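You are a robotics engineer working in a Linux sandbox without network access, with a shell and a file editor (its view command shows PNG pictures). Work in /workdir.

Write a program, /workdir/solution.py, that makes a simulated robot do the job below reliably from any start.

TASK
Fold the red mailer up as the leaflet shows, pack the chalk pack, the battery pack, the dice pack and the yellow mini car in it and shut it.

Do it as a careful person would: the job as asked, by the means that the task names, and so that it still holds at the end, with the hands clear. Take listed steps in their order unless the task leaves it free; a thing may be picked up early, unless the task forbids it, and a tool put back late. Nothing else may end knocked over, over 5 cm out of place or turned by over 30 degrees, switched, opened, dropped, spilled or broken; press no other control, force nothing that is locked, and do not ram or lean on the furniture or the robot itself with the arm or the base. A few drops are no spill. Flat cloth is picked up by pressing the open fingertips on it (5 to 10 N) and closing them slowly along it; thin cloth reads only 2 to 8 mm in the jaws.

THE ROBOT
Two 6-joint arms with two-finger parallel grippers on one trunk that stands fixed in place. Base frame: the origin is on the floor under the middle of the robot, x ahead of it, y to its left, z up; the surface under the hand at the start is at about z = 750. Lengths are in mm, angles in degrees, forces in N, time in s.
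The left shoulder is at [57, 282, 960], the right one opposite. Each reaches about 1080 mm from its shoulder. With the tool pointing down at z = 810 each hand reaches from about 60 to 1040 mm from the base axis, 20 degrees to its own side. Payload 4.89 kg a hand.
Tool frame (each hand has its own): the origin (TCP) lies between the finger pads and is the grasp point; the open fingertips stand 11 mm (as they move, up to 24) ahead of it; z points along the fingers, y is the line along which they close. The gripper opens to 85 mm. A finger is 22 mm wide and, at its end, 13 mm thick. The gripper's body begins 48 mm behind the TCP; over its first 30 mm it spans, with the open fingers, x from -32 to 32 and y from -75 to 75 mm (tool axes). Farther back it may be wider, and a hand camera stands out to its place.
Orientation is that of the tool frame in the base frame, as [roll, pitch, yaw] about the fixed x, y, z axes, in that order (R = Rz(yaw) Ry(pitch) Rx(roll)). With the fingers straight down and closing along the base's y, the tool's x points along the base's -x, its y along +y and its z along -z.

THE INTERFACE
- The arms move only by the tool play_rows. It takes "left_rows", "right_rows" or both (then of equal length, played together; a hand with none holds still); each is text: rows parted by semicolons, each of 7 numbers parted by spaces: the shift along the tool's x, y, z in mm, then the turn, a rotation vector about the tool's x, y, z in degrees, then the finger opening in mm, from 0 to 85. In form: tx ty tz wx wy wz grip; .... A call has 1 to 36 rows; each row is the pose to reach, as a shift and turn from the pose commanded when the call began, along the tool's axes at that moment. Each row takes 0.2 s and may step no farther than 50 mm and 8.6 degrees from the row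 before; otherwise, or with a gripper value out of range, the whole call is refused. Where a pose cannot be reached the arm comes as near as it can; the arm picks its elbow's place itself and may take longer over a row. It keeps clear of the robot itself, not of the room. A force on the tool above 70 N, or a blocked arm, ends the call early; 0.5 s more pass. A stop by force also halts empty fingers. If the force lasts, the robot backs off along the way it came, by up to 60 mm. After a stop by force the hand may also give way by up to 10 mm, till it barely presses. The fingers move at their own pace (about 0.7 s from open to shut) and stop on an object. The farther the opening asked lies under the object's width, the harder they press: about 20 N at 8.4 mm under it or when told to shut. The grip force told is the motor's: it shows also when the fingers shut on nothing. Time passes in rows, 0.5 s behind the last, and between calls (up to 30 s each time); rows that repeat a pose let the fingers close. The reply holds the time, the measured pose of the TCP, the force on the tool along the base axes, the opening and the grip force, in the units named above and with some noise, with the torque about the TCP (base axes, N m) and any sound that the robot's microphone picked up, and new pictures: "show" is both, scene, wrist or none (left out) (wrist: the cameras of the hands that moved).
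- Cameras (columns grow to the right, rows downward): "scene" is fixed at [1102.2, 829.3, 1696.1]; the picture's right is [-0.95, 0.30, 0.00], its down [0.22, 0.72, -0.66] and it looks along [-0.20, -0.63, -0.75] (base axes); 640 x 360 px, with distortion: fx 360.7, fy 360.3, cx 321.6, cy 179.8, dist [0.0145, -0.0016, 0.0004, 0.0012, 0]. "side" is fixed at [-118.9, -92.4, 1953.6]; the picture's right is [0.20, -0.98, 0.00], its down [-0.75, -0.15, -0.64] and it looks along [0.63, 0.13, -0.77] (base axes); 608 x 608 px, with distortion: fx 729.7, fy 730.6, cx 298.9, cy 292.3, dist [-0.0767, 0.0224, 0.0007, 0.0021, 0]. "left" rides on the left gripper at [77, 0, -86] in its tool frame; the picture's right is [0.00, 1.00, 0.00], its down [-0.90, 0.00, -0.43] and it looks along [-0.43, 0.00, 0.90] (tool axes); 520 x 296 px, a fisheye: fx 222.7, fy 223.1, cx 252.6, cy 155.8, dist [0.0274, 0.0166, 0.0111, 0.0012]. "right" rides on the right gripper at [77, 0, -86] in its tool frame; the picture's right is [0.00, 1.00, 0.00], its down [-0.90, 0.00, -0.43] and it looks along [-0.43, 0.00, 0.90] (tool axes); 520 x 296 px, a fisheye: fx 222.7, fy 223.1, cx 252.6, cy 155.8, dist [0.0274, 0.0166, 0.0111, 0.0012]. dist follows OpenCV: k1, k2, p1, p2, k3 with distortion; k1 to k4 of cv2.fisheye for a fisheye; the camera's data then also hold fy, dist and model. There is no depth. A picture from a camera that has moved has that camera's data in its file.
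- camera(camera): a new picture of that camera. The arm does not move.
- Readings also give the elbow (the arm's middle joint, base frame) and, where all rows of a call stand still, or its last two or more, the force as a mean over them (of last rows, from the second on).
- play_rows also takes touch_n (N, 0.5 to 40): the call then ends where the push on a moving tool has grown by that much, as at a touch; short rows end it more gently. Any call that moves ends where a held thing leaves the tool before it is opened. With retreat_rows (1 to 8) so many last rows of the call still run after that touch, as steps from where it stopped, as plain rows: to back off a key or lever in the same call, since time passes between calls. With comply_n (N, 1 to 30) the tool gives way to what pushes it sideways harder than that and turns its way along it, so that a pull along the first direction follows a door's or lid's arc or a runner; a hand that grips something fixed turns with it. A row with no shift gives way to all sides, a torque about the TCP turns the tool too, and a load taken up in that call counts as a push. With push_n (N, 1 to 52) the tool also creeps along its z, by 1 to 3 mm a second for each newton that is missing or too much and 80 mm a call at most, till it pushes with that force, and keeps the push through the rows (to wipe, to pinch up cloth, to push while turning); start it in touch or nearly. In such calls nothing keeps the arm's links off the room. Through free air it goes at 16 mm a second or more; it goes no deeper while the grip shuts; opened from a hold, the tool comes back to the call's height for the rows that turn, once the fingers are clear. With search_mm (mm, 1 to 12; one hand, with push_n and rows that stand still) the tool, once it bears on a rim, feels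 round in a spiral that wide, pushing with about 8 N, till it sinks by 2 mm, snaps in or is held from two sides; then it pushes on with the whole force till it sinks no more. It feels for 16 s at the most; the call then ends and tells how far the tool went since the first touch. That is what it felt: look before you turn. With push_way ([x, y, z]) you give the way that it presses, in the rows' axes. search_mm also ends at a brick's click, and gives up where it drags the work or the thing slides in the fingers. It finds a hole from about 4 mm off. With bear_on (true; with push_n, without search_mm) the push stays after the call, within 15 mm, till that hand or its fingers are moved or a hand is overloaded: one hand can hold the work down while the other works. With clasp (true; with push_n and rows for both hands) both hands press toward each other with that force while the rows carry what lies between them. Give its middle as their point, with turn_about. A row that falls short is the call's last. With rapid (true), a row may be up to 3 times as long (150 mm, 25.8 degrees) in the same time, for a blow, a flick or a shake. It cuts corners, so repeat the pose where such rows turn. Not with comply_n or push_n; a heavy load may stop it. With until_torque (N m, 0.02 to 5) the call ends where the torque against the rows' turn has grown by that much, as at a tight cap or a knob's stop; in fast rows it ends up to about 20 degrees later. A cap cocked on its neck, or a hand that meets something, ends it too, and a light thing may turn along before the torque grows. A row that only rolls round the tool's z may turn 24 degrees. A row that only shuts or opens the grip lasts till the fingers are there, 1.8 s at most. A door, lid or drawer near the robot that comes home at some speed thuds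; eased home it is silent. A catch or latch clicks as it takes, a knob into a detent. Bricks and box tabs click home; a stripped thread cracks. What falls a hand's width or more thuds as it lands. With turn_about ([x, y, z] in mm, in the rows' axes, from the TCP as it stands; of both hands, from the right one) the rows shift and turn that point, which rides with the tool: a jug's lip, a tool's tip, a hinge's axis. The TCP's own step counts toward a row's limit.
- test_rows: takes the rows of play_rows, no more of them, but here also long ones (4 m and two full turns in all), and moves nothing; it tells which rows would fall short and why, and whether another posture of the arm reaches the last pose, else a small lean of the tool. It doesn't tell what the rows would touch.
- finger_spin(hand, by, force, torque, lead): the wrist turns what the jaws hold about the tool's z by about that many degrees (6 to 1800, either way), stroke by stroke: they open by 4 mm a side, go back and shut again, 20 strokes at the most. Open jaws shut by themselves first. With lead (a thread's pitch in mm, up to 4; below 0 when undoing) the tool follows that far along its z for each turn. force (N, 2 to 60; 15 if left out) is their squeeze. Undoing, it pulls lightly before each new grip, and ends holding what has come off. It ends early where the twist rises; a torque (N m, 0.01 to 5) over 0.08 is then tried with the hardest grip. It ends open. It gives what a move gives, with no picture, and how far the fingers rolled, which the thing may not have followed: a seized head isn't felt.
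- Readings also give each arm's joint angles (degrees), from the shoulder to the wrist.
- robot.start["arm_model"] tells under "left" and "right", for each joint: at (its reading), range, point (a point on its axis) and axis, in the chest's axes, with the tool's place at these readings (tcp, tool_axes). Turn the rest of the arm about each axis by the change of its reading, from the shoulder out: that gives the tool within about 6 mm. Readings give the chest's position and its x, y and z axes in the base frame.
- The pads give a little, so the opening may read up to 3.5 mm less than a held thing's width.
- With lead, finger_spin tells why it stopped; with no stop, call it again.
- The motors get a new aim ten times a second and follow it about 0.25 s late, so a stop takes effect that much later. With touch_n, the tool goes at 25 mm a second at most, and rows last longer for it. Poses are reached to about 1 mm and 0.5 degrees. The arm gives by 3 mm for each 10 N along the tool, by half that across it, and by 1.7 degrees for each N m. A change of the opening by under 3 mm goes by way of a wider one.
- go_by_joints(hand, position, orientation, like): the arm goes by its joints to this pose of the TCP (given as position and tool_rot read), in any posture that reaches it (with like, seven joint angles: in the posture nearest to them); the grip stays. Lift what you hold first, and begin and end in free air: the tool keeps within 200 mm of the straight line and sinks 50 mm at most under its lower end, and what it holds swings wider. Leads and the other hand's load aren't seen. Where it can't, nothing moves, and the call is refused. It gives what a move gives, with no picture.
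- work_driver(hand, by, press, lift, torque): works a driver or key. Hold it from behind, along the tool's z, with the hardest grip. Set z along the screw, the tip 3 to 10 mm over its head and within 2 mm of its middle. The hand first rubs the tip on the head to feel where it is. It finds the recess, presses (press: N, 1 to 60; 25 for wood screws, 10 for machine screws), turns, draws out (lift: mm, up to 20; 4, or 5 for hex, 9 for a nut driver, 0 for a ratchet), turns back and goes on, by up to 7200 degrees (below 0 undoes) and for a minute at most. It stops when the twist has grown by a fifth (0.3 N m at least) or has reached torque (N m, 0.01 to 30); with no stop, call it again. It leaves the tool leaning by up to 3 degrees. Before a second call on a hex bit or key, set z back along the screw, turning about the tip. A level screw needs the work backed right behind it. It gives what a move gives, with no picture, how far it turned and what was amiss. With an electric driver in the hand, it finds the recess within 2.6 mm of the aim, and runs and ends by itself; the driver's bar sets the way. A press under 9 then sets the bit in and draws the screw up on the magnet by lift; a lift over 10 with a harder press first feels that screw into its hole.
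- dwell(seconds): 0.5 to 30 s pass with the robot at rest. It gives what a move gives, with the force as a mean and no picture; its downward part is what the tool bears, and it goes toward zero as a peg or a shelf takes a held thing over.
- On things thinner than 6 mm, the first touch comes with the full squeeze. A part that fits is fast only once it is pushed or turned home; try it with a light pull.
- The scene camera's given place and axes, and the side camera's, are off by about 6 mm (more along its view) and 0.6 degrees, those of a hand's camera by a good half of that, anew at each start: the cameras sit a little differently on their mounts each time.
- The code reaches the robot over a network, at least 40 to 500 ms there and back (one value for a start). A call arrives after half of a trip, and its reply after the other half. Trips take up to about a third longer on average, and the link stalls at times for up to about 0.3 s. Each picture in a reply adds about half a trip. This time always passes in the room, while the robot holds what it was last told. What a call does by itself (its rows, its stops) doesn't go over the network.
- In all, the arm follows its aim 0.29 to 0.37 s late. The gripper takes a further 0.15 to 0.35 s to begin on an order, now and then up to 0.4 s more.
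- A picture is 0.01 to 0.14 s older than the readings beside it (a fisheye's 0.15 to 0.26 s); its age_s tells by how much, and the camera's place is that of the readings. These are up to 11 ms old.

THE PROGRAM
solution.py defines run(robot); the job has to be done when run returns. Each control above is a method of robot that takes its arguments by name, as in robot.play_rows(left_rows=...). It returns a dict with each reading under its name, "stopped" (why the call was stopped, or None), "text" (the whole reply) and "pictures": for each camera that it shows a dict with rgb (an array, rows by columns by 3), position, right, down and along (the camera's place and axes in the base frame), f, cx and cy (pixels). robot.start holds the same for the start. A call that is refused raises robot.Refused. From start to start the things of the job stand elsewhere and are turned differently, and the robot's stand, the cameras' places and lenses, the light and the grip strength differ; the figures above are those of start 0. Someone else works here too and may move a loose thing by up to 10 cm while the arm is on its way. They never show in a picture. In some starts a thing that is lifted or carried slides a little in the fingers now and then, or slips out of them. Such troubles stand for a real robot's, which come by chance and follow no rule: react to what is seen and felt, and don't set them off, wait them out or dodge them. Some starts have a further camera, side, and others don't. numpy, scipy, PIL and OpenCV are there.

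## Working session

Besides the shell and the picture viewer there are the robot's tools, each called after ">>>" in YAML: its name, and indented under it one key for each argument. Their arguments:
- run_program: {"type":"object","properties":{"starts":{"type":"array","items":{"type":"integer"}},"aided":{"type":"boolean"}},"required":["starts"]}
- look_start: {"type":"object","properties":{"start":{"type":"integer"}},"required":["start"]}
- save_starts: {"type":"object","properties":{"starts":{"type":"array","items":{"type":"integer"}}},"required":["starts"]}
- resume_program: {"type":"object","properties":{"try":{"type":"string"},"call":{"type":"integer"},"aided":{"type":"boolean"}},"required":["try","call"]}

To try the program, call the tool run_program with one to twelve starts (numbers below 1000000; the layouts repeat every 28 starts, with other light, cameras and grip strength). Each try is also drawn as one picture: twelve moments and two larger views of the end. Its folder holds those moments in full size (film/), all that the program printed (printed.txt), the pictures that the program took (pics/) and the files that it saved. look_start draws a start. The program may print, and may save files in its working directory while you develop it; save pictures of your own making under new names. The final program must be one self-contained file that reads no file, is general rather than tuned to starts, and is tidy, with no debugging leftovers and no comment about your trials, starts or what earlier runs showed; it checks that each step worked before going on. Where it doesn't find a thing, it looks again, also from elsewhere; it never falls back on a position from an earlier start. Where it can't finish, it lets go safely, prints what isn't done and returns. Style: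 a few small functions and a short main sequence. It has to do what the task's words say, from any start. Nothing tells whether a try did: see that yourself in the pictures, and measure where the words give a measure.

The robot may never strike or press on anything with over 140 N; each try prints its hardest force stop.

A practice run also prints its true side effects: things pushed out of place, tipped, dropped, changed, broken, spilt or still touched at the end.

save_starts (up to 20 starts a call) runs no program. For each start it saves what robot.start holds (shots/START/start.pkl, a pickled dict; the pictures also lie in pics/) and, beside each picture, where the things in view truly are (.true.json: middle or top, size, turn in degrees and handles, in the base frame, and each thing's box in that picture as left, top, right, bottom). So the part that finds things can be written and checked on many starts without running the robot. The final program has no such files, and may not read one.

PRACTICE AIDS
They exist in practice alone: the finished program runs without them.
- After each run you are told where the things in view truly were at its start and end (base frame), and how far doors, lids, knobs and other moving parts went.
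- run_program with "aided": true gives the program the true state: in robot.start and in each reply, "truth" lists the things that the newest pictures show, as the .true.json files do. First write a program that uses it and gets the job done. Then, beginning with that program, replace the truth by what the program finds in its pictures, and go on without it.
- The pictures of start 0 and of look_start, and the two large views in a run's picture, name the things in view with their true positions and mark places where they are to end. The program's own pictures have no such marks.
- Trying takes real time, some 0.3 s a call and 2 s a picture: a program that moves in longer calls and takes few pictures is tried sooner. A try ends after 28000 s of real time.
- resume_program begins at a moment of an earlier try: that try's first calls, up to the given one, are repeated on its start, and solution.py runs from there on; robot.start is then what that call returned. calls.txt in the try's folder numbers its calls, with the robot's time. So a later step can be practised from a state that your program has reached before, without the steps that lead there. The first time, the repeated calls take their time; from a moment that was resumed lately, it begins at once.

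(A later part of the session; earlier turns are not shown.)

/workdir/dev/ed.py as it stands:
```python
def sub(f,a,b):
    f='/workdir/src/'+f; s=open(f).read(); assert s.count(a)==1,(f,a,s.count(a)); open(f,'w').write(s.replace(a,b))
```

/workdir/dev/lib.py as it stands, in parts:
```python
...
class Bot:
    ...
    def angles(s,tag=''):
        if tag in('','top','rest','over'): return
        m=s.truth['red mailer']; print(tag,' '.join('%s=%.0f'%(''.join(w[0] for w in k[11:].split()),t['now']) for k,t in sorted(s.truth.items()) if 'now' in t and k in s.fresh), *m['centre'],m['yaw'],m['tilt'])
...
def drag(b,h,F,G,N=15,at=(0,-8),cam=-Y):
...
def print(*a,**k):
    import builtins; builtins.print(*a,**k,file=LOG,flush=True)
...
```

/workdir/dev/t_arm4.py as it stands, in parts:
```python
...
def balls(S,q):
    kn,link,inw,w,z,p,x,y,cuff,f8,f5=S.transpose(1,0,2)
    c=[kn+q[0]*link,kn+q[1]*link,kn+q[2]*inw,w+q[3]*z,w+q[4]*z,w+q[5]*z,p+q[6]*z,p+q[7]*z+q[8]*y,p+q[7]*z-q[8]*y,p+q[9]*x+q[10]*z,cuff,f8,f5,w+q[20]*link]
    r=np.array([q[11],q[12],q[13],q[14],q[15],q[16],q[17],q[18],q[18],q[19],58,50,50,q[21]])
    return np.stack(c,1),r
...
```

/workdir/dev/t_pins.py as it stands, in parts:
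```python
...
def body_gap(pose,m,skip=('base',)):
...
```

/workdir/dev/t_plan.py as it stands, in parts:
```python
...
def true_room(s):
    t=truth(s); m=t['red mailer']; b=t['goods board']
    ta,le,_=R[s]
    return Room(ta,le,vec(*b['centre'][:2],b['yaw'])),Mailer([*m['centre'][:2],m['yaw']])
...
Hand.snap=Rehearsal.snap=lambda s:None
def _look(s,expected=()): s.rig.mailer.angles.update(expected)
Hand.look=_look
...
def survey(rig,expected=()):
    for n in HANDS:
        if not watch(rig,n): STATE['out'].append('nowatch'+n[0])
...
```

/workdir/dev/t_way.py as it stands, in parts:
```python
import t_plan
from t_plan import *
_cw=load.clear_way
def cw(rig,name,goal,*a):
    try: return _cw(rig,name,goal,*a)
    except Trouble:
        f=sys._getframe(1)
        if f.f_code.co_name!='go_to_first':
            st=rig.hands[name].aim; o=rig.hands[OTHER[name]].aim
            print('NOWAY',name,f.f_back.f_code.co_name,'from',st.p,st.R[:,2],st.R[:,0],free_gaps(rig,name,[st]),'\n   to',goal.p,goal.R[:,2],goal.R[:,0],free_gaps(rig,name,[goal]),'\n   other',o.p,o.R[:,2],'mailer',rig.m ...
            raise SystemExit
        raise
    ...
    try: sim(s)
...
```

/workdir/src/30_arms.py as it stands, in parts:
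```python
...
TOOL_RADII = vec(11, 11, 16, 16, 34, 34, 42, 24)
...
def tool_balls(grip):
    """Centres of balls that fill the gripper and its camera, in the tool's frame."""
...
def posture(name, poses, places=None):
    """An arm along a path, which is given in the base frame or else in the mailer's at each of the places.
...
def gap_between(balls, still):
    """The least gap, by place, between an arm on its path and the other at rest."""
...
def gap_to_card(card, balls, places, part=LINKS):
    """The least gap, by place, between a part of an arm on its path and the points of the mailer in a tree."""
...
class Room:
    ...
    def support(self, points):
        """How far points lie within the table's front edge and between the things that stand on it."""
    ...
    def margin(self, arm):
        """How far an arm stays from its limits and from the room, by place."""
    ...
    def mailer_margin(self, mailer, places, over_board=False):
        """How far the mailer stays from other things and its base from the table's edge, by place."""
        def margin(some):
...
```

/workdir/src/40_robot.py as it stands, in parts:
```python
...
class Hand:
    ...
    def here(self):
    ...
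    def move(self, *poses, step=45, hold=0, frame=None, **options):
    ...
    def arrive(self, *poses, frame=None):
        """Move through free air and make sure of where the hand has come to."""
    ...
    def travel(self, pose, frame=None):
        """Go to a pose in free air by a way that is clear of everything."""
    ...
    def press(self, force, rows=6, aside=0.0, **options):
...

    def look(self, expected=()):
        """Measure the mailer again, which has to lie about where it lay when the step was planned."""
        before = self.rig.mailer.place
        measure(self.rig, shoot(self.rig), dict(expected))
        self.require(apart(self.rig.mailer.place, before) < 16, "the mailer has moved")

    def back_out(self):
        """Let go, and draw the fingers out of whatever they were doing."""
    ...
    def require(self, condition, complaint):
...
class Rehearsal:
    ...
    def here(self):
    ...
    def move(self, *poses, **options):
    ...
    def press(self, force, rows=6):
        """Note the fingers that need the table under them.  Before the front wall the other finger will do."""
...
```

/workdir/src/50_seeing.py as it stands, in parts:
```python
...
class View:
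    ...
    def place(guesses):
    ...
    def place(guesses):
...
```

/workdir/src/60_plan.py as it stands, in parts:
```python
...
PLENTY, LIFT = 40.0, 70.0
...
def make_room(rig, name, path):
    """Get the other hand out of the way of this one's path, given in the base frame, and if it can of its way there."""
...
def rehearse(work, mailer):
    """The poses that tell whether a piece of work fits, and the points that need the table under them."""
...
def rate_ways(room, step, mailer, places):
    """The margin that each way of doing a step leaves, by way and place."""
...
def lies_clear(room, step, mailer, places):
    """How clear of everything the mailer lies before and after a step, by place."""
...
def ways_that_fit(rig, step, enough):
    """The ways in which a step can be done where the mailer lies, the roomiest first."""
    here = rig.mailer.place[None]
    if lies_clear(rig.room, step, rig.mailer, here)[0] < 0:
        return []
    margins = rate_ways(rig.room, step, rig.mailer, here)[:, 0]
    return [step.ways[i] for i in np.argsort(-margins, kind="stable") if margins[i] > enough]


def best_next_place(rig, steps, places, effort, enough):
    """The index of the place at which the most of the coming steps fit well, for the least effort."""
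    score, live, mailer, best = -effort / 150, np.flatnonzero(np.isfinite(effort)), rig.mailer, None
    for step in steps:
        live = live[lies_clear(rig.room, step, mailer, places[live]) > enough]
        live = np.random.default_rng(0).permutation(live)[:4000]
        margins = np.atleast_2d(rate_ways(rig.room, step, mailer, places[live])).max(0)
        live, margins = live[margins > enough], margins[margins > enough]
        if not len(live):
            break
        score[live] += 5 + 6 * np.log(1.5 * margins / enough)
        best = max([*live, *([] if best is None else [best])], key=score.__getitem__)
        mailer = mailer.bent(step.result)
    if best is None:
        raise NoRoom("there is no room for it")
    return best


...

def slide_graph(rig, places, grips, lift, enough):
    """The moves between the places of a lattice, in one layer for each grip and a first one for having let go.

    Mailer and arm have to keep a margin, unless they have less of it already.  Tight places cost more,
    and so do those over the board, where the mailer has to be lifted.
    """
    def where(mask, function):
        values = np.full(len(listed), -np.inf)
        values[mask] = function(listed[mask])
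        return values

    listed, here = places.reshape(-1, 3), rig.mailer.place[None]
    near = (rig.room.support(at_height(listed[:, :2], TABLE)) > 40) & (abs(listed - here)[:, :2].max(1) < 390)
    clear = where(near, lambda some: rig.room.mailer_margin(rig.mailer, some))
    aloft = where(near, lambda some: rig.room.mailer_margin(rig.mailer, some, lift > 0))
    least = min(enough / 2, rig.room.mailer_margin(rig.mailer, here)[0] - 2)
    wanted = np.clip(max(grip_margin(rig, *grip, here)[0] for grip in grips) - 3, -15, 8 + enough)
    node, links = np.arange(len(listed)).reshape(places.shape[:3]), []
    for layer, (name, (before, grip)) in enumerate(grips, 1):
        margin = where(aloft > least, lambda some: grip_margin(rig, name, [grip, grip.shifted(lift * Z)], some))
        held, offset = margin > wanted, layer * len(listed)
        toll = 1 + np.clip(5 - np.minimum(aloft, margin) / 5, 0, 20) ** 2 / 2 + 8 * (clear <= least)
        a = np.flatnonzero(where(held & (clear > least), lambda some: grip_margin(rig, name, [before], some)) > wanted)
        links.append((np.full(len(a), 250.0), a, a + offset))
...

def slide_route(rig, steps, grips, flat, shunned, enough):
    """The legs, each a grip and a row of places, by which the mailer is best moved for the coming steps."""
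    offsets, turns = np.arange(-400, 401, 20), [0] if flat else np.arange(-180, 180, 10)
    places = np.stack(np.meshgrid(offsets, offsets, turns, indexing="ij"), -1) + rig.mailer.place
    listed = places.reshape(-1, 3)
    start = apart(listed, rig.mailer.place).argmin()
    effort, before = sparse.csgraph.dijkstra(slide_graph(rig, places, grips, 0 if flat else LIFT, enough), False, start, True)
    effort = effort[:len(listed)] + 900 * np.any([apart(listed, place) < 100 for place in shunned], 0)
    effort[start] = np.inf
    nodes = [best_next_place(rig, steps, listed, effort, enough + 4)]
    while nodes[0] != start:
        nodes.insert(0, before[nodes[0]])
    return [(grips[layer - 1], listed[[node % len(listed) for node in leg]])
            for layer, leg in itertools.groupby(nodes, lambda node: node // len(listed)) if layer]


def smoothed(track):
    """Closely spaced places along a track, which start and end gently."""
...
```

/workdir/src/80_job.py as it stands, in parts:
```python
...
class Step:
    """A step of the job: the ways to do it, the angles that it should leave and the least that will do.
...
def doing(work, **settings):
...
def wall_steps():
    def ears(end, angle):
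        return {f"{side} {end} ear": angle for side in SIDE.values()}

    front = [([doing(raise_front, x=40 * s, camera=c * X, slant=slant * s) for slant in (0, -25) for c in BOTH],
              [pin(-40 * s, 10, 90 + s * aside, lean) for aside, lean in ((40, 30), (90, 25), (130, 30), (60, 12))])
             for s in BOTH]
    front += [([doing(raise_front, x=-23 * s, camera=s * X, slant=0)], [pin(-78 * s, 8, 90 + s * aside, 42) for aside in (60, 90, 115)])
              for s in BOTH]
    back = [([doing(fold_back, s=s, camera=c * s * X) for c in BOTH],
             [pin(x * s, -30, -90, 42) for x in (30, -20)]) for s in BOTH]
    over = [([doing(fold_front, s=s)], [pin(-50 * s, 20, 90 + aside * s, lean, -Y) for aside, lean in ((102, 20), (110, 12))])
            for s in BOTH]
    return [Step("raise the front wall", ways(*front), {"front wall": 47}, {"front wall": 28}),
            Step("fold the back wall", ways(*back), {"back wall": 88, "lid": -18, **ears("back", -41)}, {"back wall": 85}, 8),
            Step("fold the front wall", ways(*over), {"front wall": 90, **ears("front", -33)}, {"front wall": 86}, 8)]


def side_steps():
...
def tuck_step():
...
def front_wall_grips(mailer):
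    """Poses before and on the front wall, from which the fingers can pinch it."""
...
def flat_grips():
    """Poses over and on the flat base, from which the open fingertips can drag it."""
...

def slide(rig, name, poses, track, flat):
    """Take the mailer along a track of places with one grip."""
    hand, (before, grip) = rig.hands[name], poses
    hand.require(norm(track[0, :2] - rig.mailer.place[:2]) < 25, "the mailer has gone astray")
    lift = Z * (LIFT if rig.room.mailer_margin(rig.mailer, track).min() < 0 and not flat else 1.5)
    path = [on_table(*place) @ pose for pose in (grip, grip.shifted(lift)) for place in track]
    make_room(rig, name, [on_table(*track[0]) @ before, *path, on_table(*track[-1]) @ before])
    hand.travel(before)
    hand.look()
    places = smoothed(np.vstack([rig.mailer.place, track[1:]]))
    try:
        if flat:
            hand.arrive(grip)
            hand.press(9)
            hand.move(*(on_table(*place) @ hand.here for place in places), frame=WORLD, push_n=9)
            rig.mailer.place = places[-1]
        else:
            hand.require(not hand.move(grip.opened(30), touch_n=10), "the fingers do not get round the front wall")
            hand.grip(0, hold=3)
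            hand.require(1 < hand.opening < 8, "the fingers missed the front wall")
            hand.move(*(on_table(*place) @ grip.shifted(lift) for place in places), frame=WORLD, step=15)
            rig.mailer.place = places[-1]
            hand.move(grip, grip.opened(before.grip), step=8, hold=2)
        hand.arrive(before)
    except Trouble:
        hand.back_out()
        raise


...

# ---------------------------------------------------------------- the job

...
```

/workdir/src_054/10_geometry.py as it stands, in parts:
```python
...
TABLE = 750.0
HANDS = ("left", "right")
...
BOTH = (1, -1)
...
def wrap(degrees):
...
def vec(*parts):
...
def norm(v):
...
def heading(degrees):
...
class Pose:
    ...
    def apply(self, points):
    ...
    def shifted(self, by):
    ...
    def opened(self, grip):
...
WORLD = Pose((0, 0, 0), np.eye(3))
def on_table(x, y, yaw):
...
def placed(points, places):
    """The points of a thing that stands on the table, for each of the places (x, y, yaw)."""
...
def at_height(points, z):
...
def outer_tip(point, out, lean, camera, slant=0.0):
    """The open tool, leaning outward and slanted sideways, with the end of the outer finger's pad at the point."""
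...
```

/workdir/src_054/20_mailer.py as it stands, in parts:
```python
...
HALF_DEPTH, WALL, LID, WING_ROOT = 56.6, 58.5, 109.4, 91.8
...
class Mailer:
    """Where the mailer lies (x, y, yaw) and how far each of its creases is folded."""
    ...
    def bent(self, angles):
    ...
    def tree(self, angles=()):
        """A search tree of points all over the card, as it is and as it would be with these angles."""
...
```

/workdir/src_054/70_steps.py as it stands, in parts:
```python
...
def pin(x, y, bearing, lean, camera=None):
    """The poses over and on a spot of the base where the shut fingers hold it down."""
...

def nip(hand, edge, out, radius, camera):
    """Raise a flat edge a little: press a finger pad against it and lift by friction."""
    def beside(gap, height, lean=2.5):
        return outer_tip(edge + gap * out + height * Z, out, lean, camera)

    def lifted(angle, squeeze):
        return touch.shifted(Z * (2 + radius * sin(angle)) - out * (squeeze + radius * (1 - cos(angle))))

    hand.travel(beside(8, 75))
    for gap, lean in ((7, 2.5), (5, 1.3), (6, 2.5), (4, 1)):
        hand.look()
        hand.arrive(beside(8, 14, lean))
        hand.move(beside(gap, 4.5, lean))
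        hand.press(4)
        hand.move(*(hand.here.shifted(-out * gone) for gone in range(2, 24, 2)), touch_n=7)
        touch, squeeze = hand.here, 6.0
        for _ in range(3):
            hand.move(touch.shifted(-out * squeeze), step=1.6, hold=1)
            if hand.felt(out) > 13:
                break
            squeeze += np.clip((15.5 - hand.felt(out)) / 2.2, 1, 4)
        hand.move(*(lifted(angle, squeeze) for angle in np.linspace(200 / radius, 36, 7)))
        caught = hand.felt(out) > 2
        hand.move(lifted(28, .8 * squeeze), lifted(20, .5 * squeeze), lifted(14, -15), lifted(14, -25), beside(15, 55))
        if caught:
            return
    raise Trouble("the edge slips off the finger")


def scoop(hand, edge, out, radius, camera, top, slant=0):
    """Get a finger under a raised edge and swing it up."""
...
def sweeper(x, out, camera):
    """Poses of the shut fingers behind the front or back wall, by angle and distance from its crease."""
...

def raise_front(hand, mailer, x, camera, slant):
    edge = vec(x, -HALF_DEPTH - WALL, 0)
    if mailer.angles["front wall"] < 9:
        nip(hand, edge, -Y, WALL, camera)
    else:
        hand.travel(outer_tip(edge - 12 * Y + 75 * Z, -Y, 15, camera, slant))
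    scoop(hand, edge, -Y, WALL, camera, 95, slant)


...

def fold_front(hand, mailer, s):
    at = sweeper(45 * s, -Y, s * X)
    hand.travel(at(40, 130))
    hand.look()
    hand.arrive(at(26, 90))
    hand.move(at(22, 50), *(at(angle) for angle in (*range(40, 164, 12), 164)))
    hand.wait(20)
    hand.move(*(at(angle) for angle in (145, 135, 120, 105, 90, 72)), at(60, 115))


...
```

```bash
cd /workdir/dev; cat > t_greedy.py <<'EOF'
# which extra (work, pin) pairs give the most in the cramped rooms
from t_pins import *
def setup(s,i,least=2):
    room,m=true_room(s); steps=[*wall_steps(),*side_steps(),tuck_step()]
    for st in steps[:i]: m=m.bent(st.result)
    st=steps[i]; o=np.arange(-400,401,20); P=np.stack(np.meshgrid(o,o,np.arange(-180,180,10) if i else [0],indexing='ij'),-1).reshape(-1,3)+m.place
    P=P[room.support(at_height(P[:,:2],TABLE))>40]; P=P[(P[:,1]<680)]; P=P[lies_clear(room,st,m,P)>least]
    return room,m,st,P
def explore(s,i,works,pins,top=14):
    room,m,st,P=setup(s,i); card=m.tree(st.result)
    base=rate_ways(room,st,m,P).max(0); print('start',s,st.title,len(P),'now: best %.0f'%base.max(),'n>16:',(base>16).sum())
    def arm(h,path,foot=None):
        a=posture(h,path,P); mg=room.margin(a)
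        if foot is not None: mg=np.minimum(mg,room.support(placed(foot,P)).min(-1))
        k=np.flatnonzero(mg>16); mg[k]=np.minimum(mg[k],gap_to_card(card,a.balls[k],P[k])); k=np.flatnonzero(mg>16)
        return k,mg[k],a.balls[k]
    W=[(n,h,*arm(h,*rehearse(w,m))) for n,w in works for h in HANDS]; W=[w for w in W if len(w[2])]
    out=[]
    for n,p in pins:
        for h in HANDS:
            k,mg,b=arm(h,p)
            for wn,wh,wk,wm,wb in W:
                if wh==h: continue
                c,ia,ib=np.intersect1d(k,wk,return_indices=True)
                if len(c):
                    g=np.minimum(np.minimum(mg[ia],wm[ib]),gap_between(wb[ib],b[ia,-1:])); out.append((wn,wh,n,c,g))
    cur=base.clip(16,36)
    for _ in range(top):
        gain=[(np.maximum(g.clip(16,36)-cur[c],0)).sum() for *_,c,g in out]
        if not gain or max(gain)<5: break
        wn,wh,n,c,g=out[int(np.argmax(gain))]; cur[c]=np.maximum(cur[c],g.clip(16,36))
        print('   gain %.0f'%max(gain),wh,wn,'pin',n,'best %.0f at'%g.max(),np.r_[P[c[g.argmax()]][:2],wrap(P[c[g.argmax()]][2])].round(),'n',(g>16).sum(),flush=True)
def pins_for(shapes,xs,ys,bearings,leans,cams,least=-2):
    out=[]
    for x,y,b,lean,cam in itertools.product(xs,ys,bearings,leans,cams):
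        p=pin(x,y,b,lean,heading(b+cam))
        g=min(body_gap(p[1].shifted(-4*Z),q)[0] for q in shapes)
        if g<least or (p[1].apply(tool_balls(0))[4:,2]-TOOL_RADII[4:]).min()<8: continue
        out.append(((x,y,b,lean,cam,int(g)),p))
    return out
if __name__=='__main__':
    i=int(sys.argv[1])
    if i==1:
        works=[((s,c),doing(fold_back,s=s,camera=c*X)) for s in BOTH for c in BOTH]
        pins=pins_for([Mailer(angles={'front wall':47})],(-60,-30,0,30,60),(-30,),(-130,-110,-90,-70,-50),(42,),(0,180,90,270),-6)
    if i==2:
        def ff(hand,mailer,x,c):
            at=sweeper(x,-Y,c*X); hand.move(at(40,130),at(26,90),at(22,50),*(at(a) for a in (*range(40,164,12),164)),at(60,115))
        works=[((x,c),doing(ff,x=x,c=c)) for x in (-75,-45,45,75) for c in BOTH]
        m=Mailer(angles={'back wall':90,'lid':-18,'left back ear':-41,'right back ear':-41})
        pins=pins_for([m.bent({'front wall':a}) for a in (90,)],(-70,-50,50,70),(20,),(-30,-12,10,170,192,210),(10,20,30,42),(0,180,90,270),0)
    print(len(pins),'pins')
    for s in map(int,sys.argv[2:]): explore(s,i,works,pins,8)
EOF
(OMP_NUM_THREADS=1 timeout 570 python3 t_greedy.py 1 14 12 2 11 > /tmp/a.txt 2>&1 &  OMP_NUM_THREADS=1 timeout 570 python3 t_greedy.py 2 14 12 2 11 > /tmp/b.txt 2>&1; wait); cat /tmp/a.txt /tmp/b.txt
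```

```text
14 pins
start 14 fold the back wall 388 now: best 18 n>16: 8
   gain 75 left (-1, -1) pin (60, -30, -90, 42, 180, -4) best 29 at [540. 397.  17.] n 39
   gain 16 left (1, -1) pin (0, -30, -130, 42, 180, -5) best 23 at [480. 477.  57.] n 5
   gain 6 left (-1, -1) pin (-60, -30, -90, 42, 0, -4) best 24 at [440. 417. -23.] n 13
start 12 fold the back wall 917 now: best 33 n>16: 27
   gain 251 left (-1, -1) pin (30, -30, -90, 42, 180, -4) best 38 at [451. 535.  -2.] n 62
   gain 137 left (-1, 1) pin (-60, -30, -90, 42, 0, -4) best 25 at [431. 495. -12.] n 45
   gain 64 left (-1, -1) pin (0, -30, -90, 42, 180, -4) best 24 at [431. 495. -12.] n 78
   gain 33 left (-1, 1) pin (0, -30, -50, 42, 180, -5) best 32 at [431. 515. -12.] n 22
start 2 fold the back wall 1096 now: best 33 n>16: 58
   gain 333 left (-1, -1) pin (60, -30, -90, 42, 180, -4) best 41 at [565. 429.   3.] n 92
   gain 154 left (-1, -1) pin (-60, -30, -90, 42, 0, -4) best 25 at [445. 449. -17.] n 50
   gain 54 left (-1, -1) pin (0, -30, -50, 42, 180, -5) best 34 at [445. 469. -17.] n 67
   gain 49 left (-1, -1) pin (30, -30, -90, 42, 180, -4) best 36 at [565. 469.   3.] n 99
   gain 41 left (1, -1) pin (0, -30, -130, 42, 180, -5) best 22 at [505. 489.  53.] n 13
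   gain 40 left (-1, -1) pin (0, -30, -90, 42, 180, -4) best 24 at [425. 489. -17.] n 106
   gain 5 left (-1, 1) pin (30, -30, -90, 42, 180, -4) best 36 at [565. 469.   3.] n 82
start 11 fold the back wall 2007 now: best 33 n>16: 132
   gain 1299 left (-1, -1) pin (30, -30, -90, 42, 180, -4) best 38 at [494. 426.  -7.] n 203
   gain 261 left (-1, -1) pin (-60, -30, -90, 42, 0, -4) best 25 at [494. 466. -27.] n 118
   gain 201 left (-1, -1) pin (0, -30, -50, 42, 180, -5) best 40 at [474. 466.  -7.] n 186
   gain 113 left (1, -1) pin (0, -30, -130, 42, 180, -5) best 26 at [534. 466.  53.] n 25
   gain 45 left (-1, -1) pin (60, -30, -90, 42, 180, -4) best 50 at [554. 466.  -7.] n 192
   gain 30 left (-1, -1) pin (0, -30, -90, 42, 180, -4) best 24 at [434. 546.  -7.] n 212
   gain 7 left (-1, 1) pin (60, -30, -90, 42, 0, -4) best 45 at [474. 486.   3.] n 85
56 pins
start 14 fold the front wall 2809 now: best 20 n>16: 4
   gain 630 left (-75, 1) pin (70, 20, 10, 20, 90, 0) best 28 at [ 440.  377. -143.] n 80
   gain 149 left (-75, 1) pin (70, 20, 10, 30, 90, 0) best 45 at [ 440.  457. -133.] n 56
   gain 141 left (75, 1) pin (-70, 20, 170, 42, 90, 0) best 30 at [320. 597. 127.] n 34
   gain 96 right (-75, 1) pin (70, 20, 10, 30, 90, 0) best 28 at [420. 377.  -3.] n 19
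   gain 58 left (-45, 1) pin (70, 20, 10, 42, 90, 0) best 38 at [ 460.  477. -133.] n 38
   gain 33 left (-75, 1) pin (70, 20, -12, 30, 270, 12) best 35 at [ 520.  477. -133.] n 17
   gain 32 left (-75, 1) pin (70, 20, 10, 42, 90, 0) best 38 at [ 460.  477. -133.] n 50
   gain 28 left (-45, 1) pin (70, 20, -12, 42, 90, 0) best 32 at [ 540.  477. -133.] n 8
start 12 fold the front wall 3588 now: best 26 n>16: 16
   gain 1567 left (-75, 1) pin (70, 20, 10, 42, 90, 0) best 55 at [ 431.  595. -112.] n 144
   gain 493 left (75, -1) pin (-70, 20, 170, 42, 90, 0) best 31 at [351. 555. 118.] n 90
   gain 402 left (-75, 1) pin (70, 20, 10, 30, 90, 0) best 45 at [ 471.  555. -122.] n 132
   gain 175 left (-75, 1) pin (70, 20, 10, 20, 90, 0) best 28 at [ 411.  395. -142.] n 113
   gain 115 left (-75, 1) pin (70, 20, -12, 42, 90, 0) best 41 at [ 471.  555. -112.] n 34
   gain 80 left (-45, 1) pin (70, 20, 10, 42, 90, 0) best 39 at [ 431.  615. -112.] n 111
   gain 60 right (-75, 1) pin (70, 20, 10, 30, 90, 0) best 38 at [431. 415.  18.] n 8
   gain 35 left (-75, 1) pin (70, 20, -12, 30, 270, 12) best 42 at [ 471.  555. -112.] n 33
start 2 fold the front wall 3818 now: best 20 n>16: 5
   gain 1939 left (-75, 1) pin (70, 20, 10, 30, 90, 0) best 45 at [ 465.  489. -127.] n 149
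   gain 396 left (-45, 1) pin (70, 20, 10, 42, 90, 0) best 39 at [ 465.  509. -127.] n 130
   gain 273 left (-75, 1) pin (70, 20, -12, 42, 90, 0) best 46 at [ 665.  489. -107.] n 57
   gain 177 left (75, -1) pin (-70, 20, 170, 42, 270, 0) best 29 at [325. 569. 123.] n 32
   gain 147 left (-75, 1) pin (70, 20, 10, 20, 90, 0) best 28 at [ 425.  389. -147.] n 148
   gain 103 left (-75, 1) pin (70, 20, 10, 42, 90, 0) best 43 at [ 425.  549. -117.] n 147
   gain 33 left (-75, 1) pin (70, 20, -12, 30, 270, 12) best 42 at [ 505.  509. -117.] n 67
   gain 23 left (-45, 1) pin (70, 20, -12, 42, 90, 0) best 32 at [ 485.  469. -127.] n 51
start 11 fold the front wall 4661 now: best 27 n>16: 21
   gain 3646 left (-75, 1) pin (70, 20, 10, 42, 90, 0) best 57 at [ 614.  506. -117.] n 256
   gain 689 left (75, -1) pin (-70, 20, 170, 42, 270, 0) best 34 at [454. 446. 143.] n 95
   gain 437 left (-75, 1) pin (70, 20, 10, 30, 90, 0) best 45 at [ 494.  486. -127.] n 222
   gain 372 left (-45, 1) pin (70, 20, 10, 42, 90, 0) best 39 at [ 454.  506. -127.] n 236
   gain 131 left (-75, 1) pin (70, 20, -12, 42, 270, 11) best 57 at [ 574.  486. -137.] n 150
   gain 98 left (-75, 1) pin (70, 20, 10, 20, 90, 0) best 28 at [ 414.  526. -117.] n 179
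   gain 95 left (45, 1) pin (-70, 20, 170, 30, 270, 0) best 30 at [434. 406. 153.] n 69
   gain 36 left (75, 1) pin (-70, 20, 170, 20, 270, 0) best 33 at [434. 426. 143.] n 48
```

```bash
cd /workdir/dev; cat > t_g2.py <<'EOF'
from t_greedy import *
def ff(hand,mailer,x,c):
    at=sweeper(x,-Y,c*X); hand.move(at(40,130),at(26,90),at(22,50),*(at(a) for a in (*range(40,164,12),164)),at(60,115))
works=[((x,c),doing(ff,x=x,c=c)) for x in (-75,75) for c in BOTH]
m=Mailer(angles={'back wall':92,'lid':-17,'left back ear':-41,'right back ear':-41})
shapes=[m.bent({'front wall':90}),m.bent({'front wall':130}),m.bent({'front wall':164,'right front ear':-50,'left front ear':-50})]
for b,lean,cam in itertools.product((-12,0,10),(30,42),(90,270)):
    p=pin(70,20,b,lean,heading(b+cam))[1].shifted(-4*Z); print(b,lean,cam,['%.0f %s'%body_gap(p,q) for q in shapes])
pins=[((s*70,b,lean,cam),pin(s*70,20,90-s*(90-b),lean,cam*Y)) for s in BOTH for b in (-10,0) for lean in (30,42) for cam in BOTH]
for s in map(int,sys.argv[1:]): explore(s,2,works,pins,5)
EOF
OMP_NUM_THREADS=1 timeout 570 python3 t_g2.py 14 12 2
```

```text
-12 30 90 ['-9 cam:right lid wing d118', '-9 cam:right lid wing d118', '-9 cam:right lid wing d118']
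-12 30 270 ['9 body:lid d71', '3 body:right front ear d64', '1 body:right front ear d53']
-12 42 90 ['3 cam:right lid wing d109', '-1 body:right front ear d72', '-1 body:right front ear d72']
-12 42 270 ['12 body:right outer wall d15', '-1 body:right front ear d72', '-1 body:right front ear d72']
0 30 90 ['4 body:right lid wing d74', '4 body:right lid wing d74', '4 body:right lid wing d74']
0 30 270 ['4 body:right lid wing d74', '4 body:right lid wing d74', '4 body:right lid wing d74']
0 42 90 ['5 body:right lid wing d72', '5 body:right lid wing d72', '5 body:right lid wing d72']
0 42 270 ['5 body:right lid wing d72', '5 body:right lid wing d72', '5 body:right lid wing d72']
10 30 90 ['-3 body:right lid wing d123', '-3 body:right lid wing d123', '-3 body:right lid wing d123']
10 30 270 ['-3 body:right lid wing d123', '-3 body:right lid wing d123', '-3 body:right lid wing d123']
10 42 90 ['-3 body:right lid wing d123', '-3 body:right lid wing d123', '-3 body:right lid wing d123']
10 42 270 ['-3 body:right lid wing d123', '-3 body:right lid wing d123', '-3 body:right lid wing d123']
start 14 fold the front wall 2809 now: best 20 n>16: 4
   gain 323 left (-75, 1) pin (70, 0, 30, 1) best 40 at [ 460.  457. -133.] n 39
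   gain 99 left (75, -1) pin (-70, 0, 42, -1) best 26 at [340. 297.  77.] n 29
   gain 71 right (-75, 1) pin (70, 0, 30, 1) best 25 at [420. 377.  -3.] n 15
   gain 30 left (-75, 1) pin (70, -10, 30, 1) best 31 at [ 520.  477. -133.] n 17
   gain 8 right (-75, 1) pin (70, -10, 30, 1) best 24 at [420. 377.  -3.] n 14
start 12 fold the front wall 3588 now: best 26 n>16: 16
   gain 947 left (-75, 1) pin (70, 0, 42, 1) best 42 at [ 431.  575. -112.] n 90
   gain 373 left (75, -1) pin (-70, 0, 42, -1) best 31 at [351. 555. 118.] n 77
   gain 279 left (-75, 1) pin (70, 0, 30, 1) best 43 at [ 511.  535. -132.] n 83
   gain 58 right (-75, 1) pin (70, 0, 30, 1) best 36 at [431. 415.  18.] n 8
   gain 44 left (-75, 1) pin (70, -10, 30, 1) best 39 at [ 471.  555. -112.] n 41
start 2 fold the front wall 3818 now: best 20 n>16: 5
   gain 1427 left (-75, 1) pin (70, 0, 30, 1) best 44 at [ 485.  529. -117.] n 111
   gain 183 left (-75, 1) pin (70, -10, 42, 1) best 48 at [ 485.  529. -117.] n 63
   gain 115 left (75, -1) pin (-70, 0, 42, 1) best 29 at [325. 569. 123.] n 25
   gain 56 left (-75, 1) pin (70, 0, 42, 1) best 45 at [ 645.  509. -117.] n 103
```

```bash
cd /workdir/dev; python3 - <<'EOF'
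from ed import sub
s=open('/workdir/src/80_job.py').read()
a=s.index('    front = [('); b=s.index('    return [Step("raise the front wall"')
s=s[:a]+'''    def raising(x, camera, slant=0, nip_slant=0):
        return doing(raise_front, x=x, camera=camera * X, slants=(nip_slant, slant))

    front, back, over = [], [], []
    for s in BOTH:
        front += [([raising(40 * s, c, slant * s) for slant in (0, -25) for c in BOTH],
                   [pin(-40 * s, 10, 90 + s * aside, lean) for aside, lean in ((40, 30), (90, 25), (130, 30), (60, 12))]),
                  ([raising(-23 * s, s)], [pin(-78 * s, 8, 90 + s * aside, 42) for aside in (60, 90, 115)]),
                  ([raising(75 * s, -s, -slant * s, -nip_slant * s) for slant, nip_slant in ((25, 0), (40, 0), (40, 40))],
                   [pin(-x * s, 12, 90 + s * aside, 42, camera) for x in (20, 75) for aside, camera in ((60, None), (90, Y))])]
        back += [([doing(fold_back, s=s, camera=c * X) for c in BOTH], [pin(x * s, -30, -90, 42) for x in (30, -20, 58, -55)])]
        over += [([doing(fold_front, x=45 * s, camera=s * X)],
                  [pin(-50 * s, 20, 90 + aside * s, lean, -Y) for aside, lean in ((102, 20), (110, 12))]),
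                 ([doing(fold_front, x=75 * s, camera=-s * X)],
                  [pin(-70 * s, 20, 90 + 90 * s, lean, c * Y) for lean in (30, 42) for c in BOTH])]
'''+s[b:]
open('/workdir/src/80_job.py','w').write(s)
sub('70_steps.py','def nip(hand, edge, out, radius, camera):','def nip(hand, edge, out, radius, camera, slant=0):')
sub('70_steps.py','return outer_tip(edge + gap * out + height * Z, out, lean, camera)','return outer_tip(edge + gap * out + height * Z, out, lean, camera, slant)')
sub('70_steps.py','''def raise_front(hand, mailer, x, camera, slant):
    edge = vec(x, -HALF_DEPTH - WALL, 0)
    if mailer.angles["front wall"] < 9:
        nip(hand, edge, -Y, WALL, camera)
    else:
        hand.travel(outer_tip(edge - 12 * Y + 75 * Z, -Y, 15, camera, slant))
    scoop(hand, edge, -Y, WALL, camera, 95, slant)''','''def raise_front(hand, mailer, x, camera, slants):
    edge = vec(x, -HALF_DEPTH - WALL, 0)
    if mailer.angles["front wall"] < 9:
        nip(hand, edge, -Y, WALL, camera, slants[0])
    else:
        hand.travel(outer_tip(edge - 12 * Y + 75 * Z, -Y, 15, camera, slants[1]))
    scoop(hand, edge, -Y, WALL, camera, 95, slants[1])''')
sub('70_steps.py','''def fold_front(hand, mailer, s):
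    at = sweeper(45 * s, -Y, s * X)''','''def fold_front(hand, mailer, x, camera):
    at = sweeper(x, -Y, camera)''')
EOF
cat > t_g3.py <<'EOF'
from t_greedy import *
import t_greedy
for i in map(int,sys.argv[1].split(',')):
    room,m,st,P=setup(14,i); works=list({id(w.work):(k,w.work) for k,w in enumerate(st.ways)}.values()); s=1 if i in(3,6) else -1
    shapes=[m,m.bent(st.result)]
    if i<9: pins=pins_for(shapes,(-70*s,-50*s,-25*s),(-8,),(90+90*s,),(0,15,28,40),(0,90,270,180),-1)
    else: pins=pins_for(shapes,(-45,-25,25,45),(-15,),(0,180,-90,-60,-120),(0,10,20),(0,90,270,180),-2)
    print(i,[p[0] for p in pins])
    for s in (14,12): explore(s,i,works,pins,4)
EOF
(OMP_NUM_THREADS=1 timeout 570 python3 t_g3.py 3,4,9 > /tmp/a.txt 2>&1 &  OMP_NUM_THREADS=1 timeout 570 python3 t_g3.py 5,6 > /tmp/b.txt 2>&1; wait); cat /tmp/a.txt /tmp/b.txt
```

```text
3 [(-70, -8, 180, 0, 0, 5), (-70, -8, 180, 0, 90, 22), (-70, -8, 180, 0, 180, 5), (-70, -8, 180, 15, 0, 3), (-70, -8, 180, 15, 90, 17), (-70, -8, 180, 15, 180, 3), (-70, -8, 180, 28, 0, 3), (-70, -8, 180, 28, 90, 16), (-70, -8, 180, 28, 180, 3), (-70, -8, 180, 40, 0, 1), (-70, -8, 180, 40, 90, 14), (-70, -8, 180, 40, 180, 1), (-50, -8, 180, 0, 0, 5), (-50, -8, 180, 0, 90, 23), (-50, -8, 180, 0, 180, 5), (-50, -8, 180, 15, 0, 0), (-50, -8, 180, 15, 90, 18), (-50, -8, 180, 15, 180, 0), (-50, -8, 180, 28, 90, 16), (-50, -8, 180, 40, 90, 16), (-25, -8, 180, 0, 0, 5), (-25, -8, 180, 0, 90, 23), (-25, -8, 180, 0, 180, 5), (-25, -8, 180, 15, 0, 0), (-25, -8, 180, 15, 90, 15), (-25, -8, 180, 15, 180, 0), (-25, -8, 180, 28, 90, 13), (-25, -8, 180, 40, 90, 13)]
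start 14 fold the right ears 3003 now: best 38 n>16: 50
   gain 799 left 5 pin (-70, -8, 180, 40, 90, 14) best 63 at [320. 577. 107.] n 100
   gain 21 right 5 pin (-70, -8, 180, 28, 90, 16) best 27 at [380. 597. -73.] n 11
start 12 fold the right ears 3763 now: best 40 n>16: 181
   gain 1677 left 5 pin (-70, -8, 180, 40, 90, 14) best 66 at [331. 575. 108.] n 275
   gain 48 left 5 pin (-25, -8, 180, 40, 90, 13) best 60 at [351. 535.  98.] n 224
   gain 9 left 5 pin (-25, -8, 180, 28, 90, 13) best 58 at [331. 335.  68.] n 170
4 [(70, -8, 0, 0, 0, 5), (70, -8, 0, 0, 270, 2), (70, -8, 0, 0, 180, 5), (50, -8, 0, 0, 0, 5), (50, -8, 0, 0, 270, 14), (50, -8, 0, 0, 180, 5), (50, -8, 0, 15, 0, 0), (50, -8, 0, 15, 180, 0), (25, -8, 0, 0, 0, 5), (25, -8, 0, 0, 270, 24), (25, -8, 0, 0, 180, 5), (25, -8, 0, 15, 0, 1), (25, -8, 0, 15, 270, 0), (25, -8, 0, 15, 180, 1)]
start 14 fold the left ears 3246 now: best 40 n>16: 51
   gain 20 left 5 pin (50, -8, 0, 15, 0, 0) best 39 at [ 360.  297. -123.] n 37
   gain 9 right 5 pin (25, -8, 0, 15, 270, 0) best 32 at [340. 557. 107.] n 14
start 12 fold the left ears 3999 now: best 40 n>16: 107
   gain 107 left 5 pin (50, -8, 0, 15, 0, 0) best 54 at [ 391.  335. -112.] n 102
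   gain 51 left 5 pin (50, -8, 0, 0, 270, 14) best 47 at [ 411.  415. -112.] n 79
9 [(-45, -15, 0, 0, 0, 4), (-45, -15, 0, 0, 270, 7), (-45, -15, 0, 0, 180, 4), (-45, -15, 0, 10, 0, 0), (-45, -15, 0, 10, 270, 10), (-45, -15, 0, 10, 180, 0), (-45, -15, 0, 20, 270, 9), (-45, -15, 180, 0, 0, 4), (-45, -15, 180, 0, 90, 7), (-45, -15, 180, 0, 180, 4), (-45, -15, -90, 0, 0, 7), (-45, -15, -90, 0, 90, 4), (-45, -15, -90, 0, 270, 4), (-45, -15, -90, 10, 0, 2), (-45, -15, -90, 10, 180, 2), (-45, -15, -60, 0, 0, 3), (-45, -15, -120, 0, 90, 1), (-45, -15, -120, 0, 270, 0), (-25, -15, 0, 0, 0, 4), (-25, -15, 0, 0, 270, 8), (-25, -15, 0, 0, 180, 4), (-25, -15, 0, 10, 0, 2), (-25, -15, 0, 10, 270, 12), (-25, -15, 0, 10, 180, 2), (-25, -15, 0, 20, 270, 9), (-25, -15, 180, 0, 0, 4), (-25, -15, 180, 0, 90, 8), (-25, -15, 180, 0, 180, 4), (-25, -15, 180, 10, 0, 0), (-25, -15, 180, 10, 90, 1), (-25, -15, 180, 10, 180, 0), (-25, -15, -90, 0, 0, 8), (-25, -15, -90, 0, 90, 4), (-25, -15, -90, 0, 270, 4), (-25, -15, -90, 10, 0, 7), (-25, -15, -90, 10, 180, 7), (-25, -15, -60, 0, 0, 3), (-25, -15, -60, 0, 90, 0), (-25, -15, -60, 0, 270, 0), (-25, -15, -60, 0, 180, 1), (-25, -15, -120, 0, 0, 7), (-25, -15, -120, 0, 90, 0), (-25, -15, -120, 0, 180, 2), (-25, -15, -120, 10, 0, 0), (-25, -15, -120, 10, 180, 0), (25, -15, 0, 0, 0, 4), (25, -15, 0, 0, 270, 8), (25, -15, 0, 0, 180, 4), (25, -15, 0, 10, 0, 0), (25, -15, 0, 10, 270, 1), (25, -15, 0, 10, 180, 0), (25, -15, 180, 0, 0, 4), (25, -15, 180, 0, 90, 8), (25, -15, 180, 0, 180, 4), (25, -15, 180, 10, 0, 2), (25, -15, 180, 10, 90, 12), (25, -15, 180, 10, 180, 2), (25, -15, 180, 20, 90, 9), (25, -15, -90, 0, 0, 8), (25, -15, -90, 0, 90, 4), (25, -15, -90, 0, 270, 4), (25, -15, -90, 10, 0, 7), (25, -15, -90, 10, 180, 7), (25, -15, -60, 0, 0, 7), (25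, -15, -60, 0, 270, 0), (25, -15, -60, 0, 180, 2), (25, -15, -60, 10, 0, 0), (25, -15, -60, 10, 180, 0), (25, -15, -120, 0, 0, 3), (25, -15, -120, 0, 90, 0), (25, -15, -120, 0, 270, 0), (25, -15, -120, 0, 180, 1), (45, -15, 0, 0, 0, 4), (45, -15, 0, 0, 270, 7), (45, -15, 0, 0, 180, 4), (45, -15, 180, 0, 0, 4), (45, -15, 180, 0, 90, 7), (45, -15, 180, 0, 180, 4), (45, -15, 180, 10, 0, 0), (45, -15, 180, 10, 90, 10), (45, -15, 180, 10, 180, 0), (45, -15, 180, 20, 90, 9), (45, -15, -90, 0, 0, 7), (45, -15, -90, 0, 90, 4), (45, -15, -90, 0, 270, 4), (45, -15, -90, 10, 0, 2), (45, -15, -90, 10, 180, 2), (45, -15, -60, 0, 90, 0), (45, -15, -60, 0, 270, 1), (45, -15, -120, 0, 0, 3)]
start 14 crease the tuck flap 9158 now: best 18 n>16: 100
   gain 22 left 3 pin (-25, -15, 180, 10, 0, 0) best 19 at [500. 397.  77.] n 28
   gain 15 left 7 pin (25, -15, 0, 10, 0, 0) best 19 at [500. 417. -83.] n 20
start 12 crease the tuck flap 9160 now: best 18 n>16: 35
   gain 19 left 3 pin (-25, -15, 180, 10, 0, 0) best 19 at [331. 255. 118.] n 31
5 [(70, -8, 0, 0, 0, 5), (70, -8, 0, 0, 270, 2), (70, -8, 0, 0, 180, 5), (50, -8, 0, 0, 0, 5), (50, -8, 0, 0, 270, 14), (50, -8, 0, 0, 180, 5), (50, -8, 0, 15, 0, 0), (50, -8, 0, 15, 180, 0), (25, -8, 0, 0, 0, 5), (25, -8, 0, 0, 270, 24), (25, -8, 0, 0, 180, 5), (25, -8, 0, 15, 0, 1), (25, -8, 0, 15, 270, 0), (25, -8, 0, 15, 180, 1)]
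start 14 roll the left side wall 3497 now: best 35 n>16: 57
   gain 340 left 5 pin (50, -8, 0, 15, 0, 0) best 36 at [ 380.  337. -113.] n 66
   gain 170 right 5 pin (50, -8, 0, 15, 0, 0) best 31 at [380. 377.  77.] n 39
start 12 roll the left side wall 4284 now: best 36 n>16: 119
   gain 541 left 5 pin (50, -8, 0, 15, 0, 0) best 37 at [411. 475. -92.] n 121
   gain 269 right 5 pin (50, -8, 0, 15, 0, 0) best 36 at [371. 455.  98.] n 57
6 [(-70, -8, 180, 0, 0, 2), (-70, -8, 180, 0, 180, 2), (-50, -8, 180, 0, 0, 5), (-50, -8, 180, 0, 90, 4), (-50, -8, 180, 0, 180, 5), (-50, -8, 180, 15, 0, 0), (-50, -8, 180, 15, 180, 0), (-25, -8, 180, 0, 0, 5), (-25, -8, 180, 0, 90, 24), (-25, -8, 180, 0, 180, 5), (-25, -8, 180, 15, 0, 1), (-25, -8, 180, 15, 180, 1)]
start 14 roll the right side wall 5748 now: best 35 n>16: 178
   gain 69 right 5 pin (-50, -8, 180, 15, 0, 0) best 35 at [ 380.  377. -103.] n 37
   gain 34 left 5 pin (-50, -8, 180, 15, 0, 0) best 24 at [340. 297.  57.] n 117
start 12 roll the right side wall 6237 now: best 35 n>16: 246
   gain 112 right 5 pin (-50, -8, 180, 15, 0, 0) best 37 at [391. 435. -92.] n 53
   gain 76 left 5 pin (-50, -8, 180, 15, 0, 0) best 24 at [431. 455.  78.] n 167
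```

```bash
cd /workdir/dev; python3 - <<'EOF'
from ed import sub
s=open('/workdir/src/80_job.py').read()
a=s.index('def slide(rig'); b=s.index('# ---------------------------------------------------------------- the job')
s=s[:a]+'''def drag(rig, hand, before, grip, track):
    """Drag the flat blank along a track by pressing on it.  The fingers slip, so it goes a little at a time."""
    for goal in (*track[4:-1:4], track[-1], track[-1]):
        shift = (goal - rig.mailer.place) * (1, 1, 0)
        if norm(shift) > 4:
            hand.arrive(before, grip)
            hand.press(9)
            hand.move(hand.aim.shifted(1.35 * shift), step=5, frame=WORLD, push_n=9)
            rig.mailer.place = rig.mailer.place + shift
            hand.arrive(hand.here.shifted(before.p - grip.p))
            hand.look(tolerance=40)


def carry(rig, hand, before, grip, track):
    """Pinch the front wall and take the mailer along a track, just off the table or else over the board."""
    lift = Z * (LIFT if rig.room.mailer_margin(rig.mailer, track).min() < 0 else 1.5)
    places = smoothed(np.vstack([rig.mailer.place, track[1:]]))
    hand.require(not hand.move(grip.opened(30), touch_n=10), "the fingers do not get round the front wall")
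    hand.grip(0, hold=3)
    hand.require(1 < hand.opening < 8, "the fingers missed the front wall")
    hand.move(*(on_table(*place) @ grip.shifted(lift) for place in places), frame=WORLD, step=15)
    rig.mailer.place = places[-1]
    hand.move(grip, grip.opened(before.grip), step=8, hold=2)
    hand.arrive(before)


def move_mailer(rig, steps, shunned, enough):
    """Move the mailer to where the coming steps fit: by its front wall or, while that is flat, by pressing on it."""
    flat = rig.mailer.angles["front wall"] < 28
    grips = list(itertools.product(HANDS, flat_grips() if flat else front_wall_grips(rig.mailer)))
    for i, ((name, (before, grip)), track) in enumerate(route(rig, steps, grips, flat, shunned, enough)):
        hand, frames = rig.hands[name], [on_table(*place) for place in track]
        if i:
            survey(rig)
        hand.require(norm(track[0, :2] - rig.mailer.place[:2]) < 25, "the mailer has gone astray")
        held = [frame @ grip.shifted(Z * lift) for lift in (0, LIFT) for frame in frames]
        make_room(rig, name, [frames[0] @ before, *held, frames[-1] @ before])
        hand.travel(before)
        hand.look()
        try:
            (drag if flat else carry)(rig, hand, before, grip, track)
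        except Trouble:
            hand.back_out()
            raise


'''+s[b:]
open('/workdir/src/80_job.py','w').write(s)
sub('40_robot.py','''    def look(self, expected=()):''','''    def look(self, expected=(), tolerance=16):''')
sub('40_robot.py','''before) < 16, "the mailer has moved")''','''before) < tolerance, "the mailer has moved")''')
sub('60_plan.py','''def slide_route(rig''','''def route(rig''')
sub('60_plan.py','''def slide_graph(rig''','''def move_graph(rig''')
sub('60_plan.py','''dijkstra(slide_graph(''','''dijkstra(move_graph(''')
sub('60_plan.py','''    offsets, turns = np.arange(-400, 401, 20), [0] if flat else np.arange(-180, 180, 10)''','''    offsets, turns = np.arange(-400, 401, 10 if flat else 20), [0] if flat else np.arange(-180, 180, 10)''')
sub('60_plan.py','''mailer, places[live]) > enough]''','''mailer, places[live]) > enough - 6]''')
sub('60_plan.py','''rig.mailer, here)[0] < 0:''','''rig.mailer, here)[0] < -5:''')
sub('60_plan.py','''    least = min(enough / 2, rig.room''','''    least = min(enough * .75 - 2, rig.room''')
s=open('t_plan.py').read()
s=s.replace("def _look(s,expected=()):","def _look(s,expected=(),tolerance=0):")
open('t_plan.py','w').write(s)
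EOF
(OMP_NUM_THREADS=1 timeout 570 python3 t_way.py 14 11 > /tmp/a.txt 2>&1 &  OMP_NUM_THREADS=1 timeout 570 python3 t_way.py 12 2 > /tmp/b.txt 2>&1; wait); cat /tmp/a.txt /tmp/b.txt
```

```text
14 [340. 437. -83.] edge 140 !0 there is no room for it !0 there is no room for it !0 there is no room for it FAIL cpu 7 sim 18 mem 133
11 [354. 506. -97.] edge 137 0l19 + + ->[514. 486.  13.] 1l33 2l15 ->[494. 586. -87.] 3r32 ->[614. 366. -77.] 4l29 5l31 6r18 ->[374. 406. -97.] 7r32 8l29 + ->[454. 386.  73.] 9l18 10r18 ->[354. 386. -27.] 11r40 12r40 13r40 14l21 cpu 150 sim 1116 mem 146
12 [431. 515.  48.] edge 227 0l18 + ->[451. 455.   8.] 1l13 2r23 ->[351. 375.  88.] 3l32 4r15 5r16 ->[371. 375. 258.] 6r22 7r32 8l22 + ->[391. 255. 118.] 9l18 10l24 11l25 12l27 13l28 ->[331. 275. 108.] 14l40 cpu 141 sim 1123 mem 142
2 [325. 569. -87.] edge 125 0l40 !1 there is no room for it !1 there is no room for it + + ->[445. 429. -17.] ->[465. 429. -17.] 1l24 2r12 ->[345. 409.  63.] 3l40 ->[665. 289. -77.] 4l37 5l37 ->[385. 509. -97.] 6r18 7r32 ->[305. 429. -97.] 8l28 ->[465. 449. -87.] 9l16 10l40 11l38 12l38 13l34 ->[525. 529. -67.] 14l40 cpu 249 sim 1198 mem 148
```

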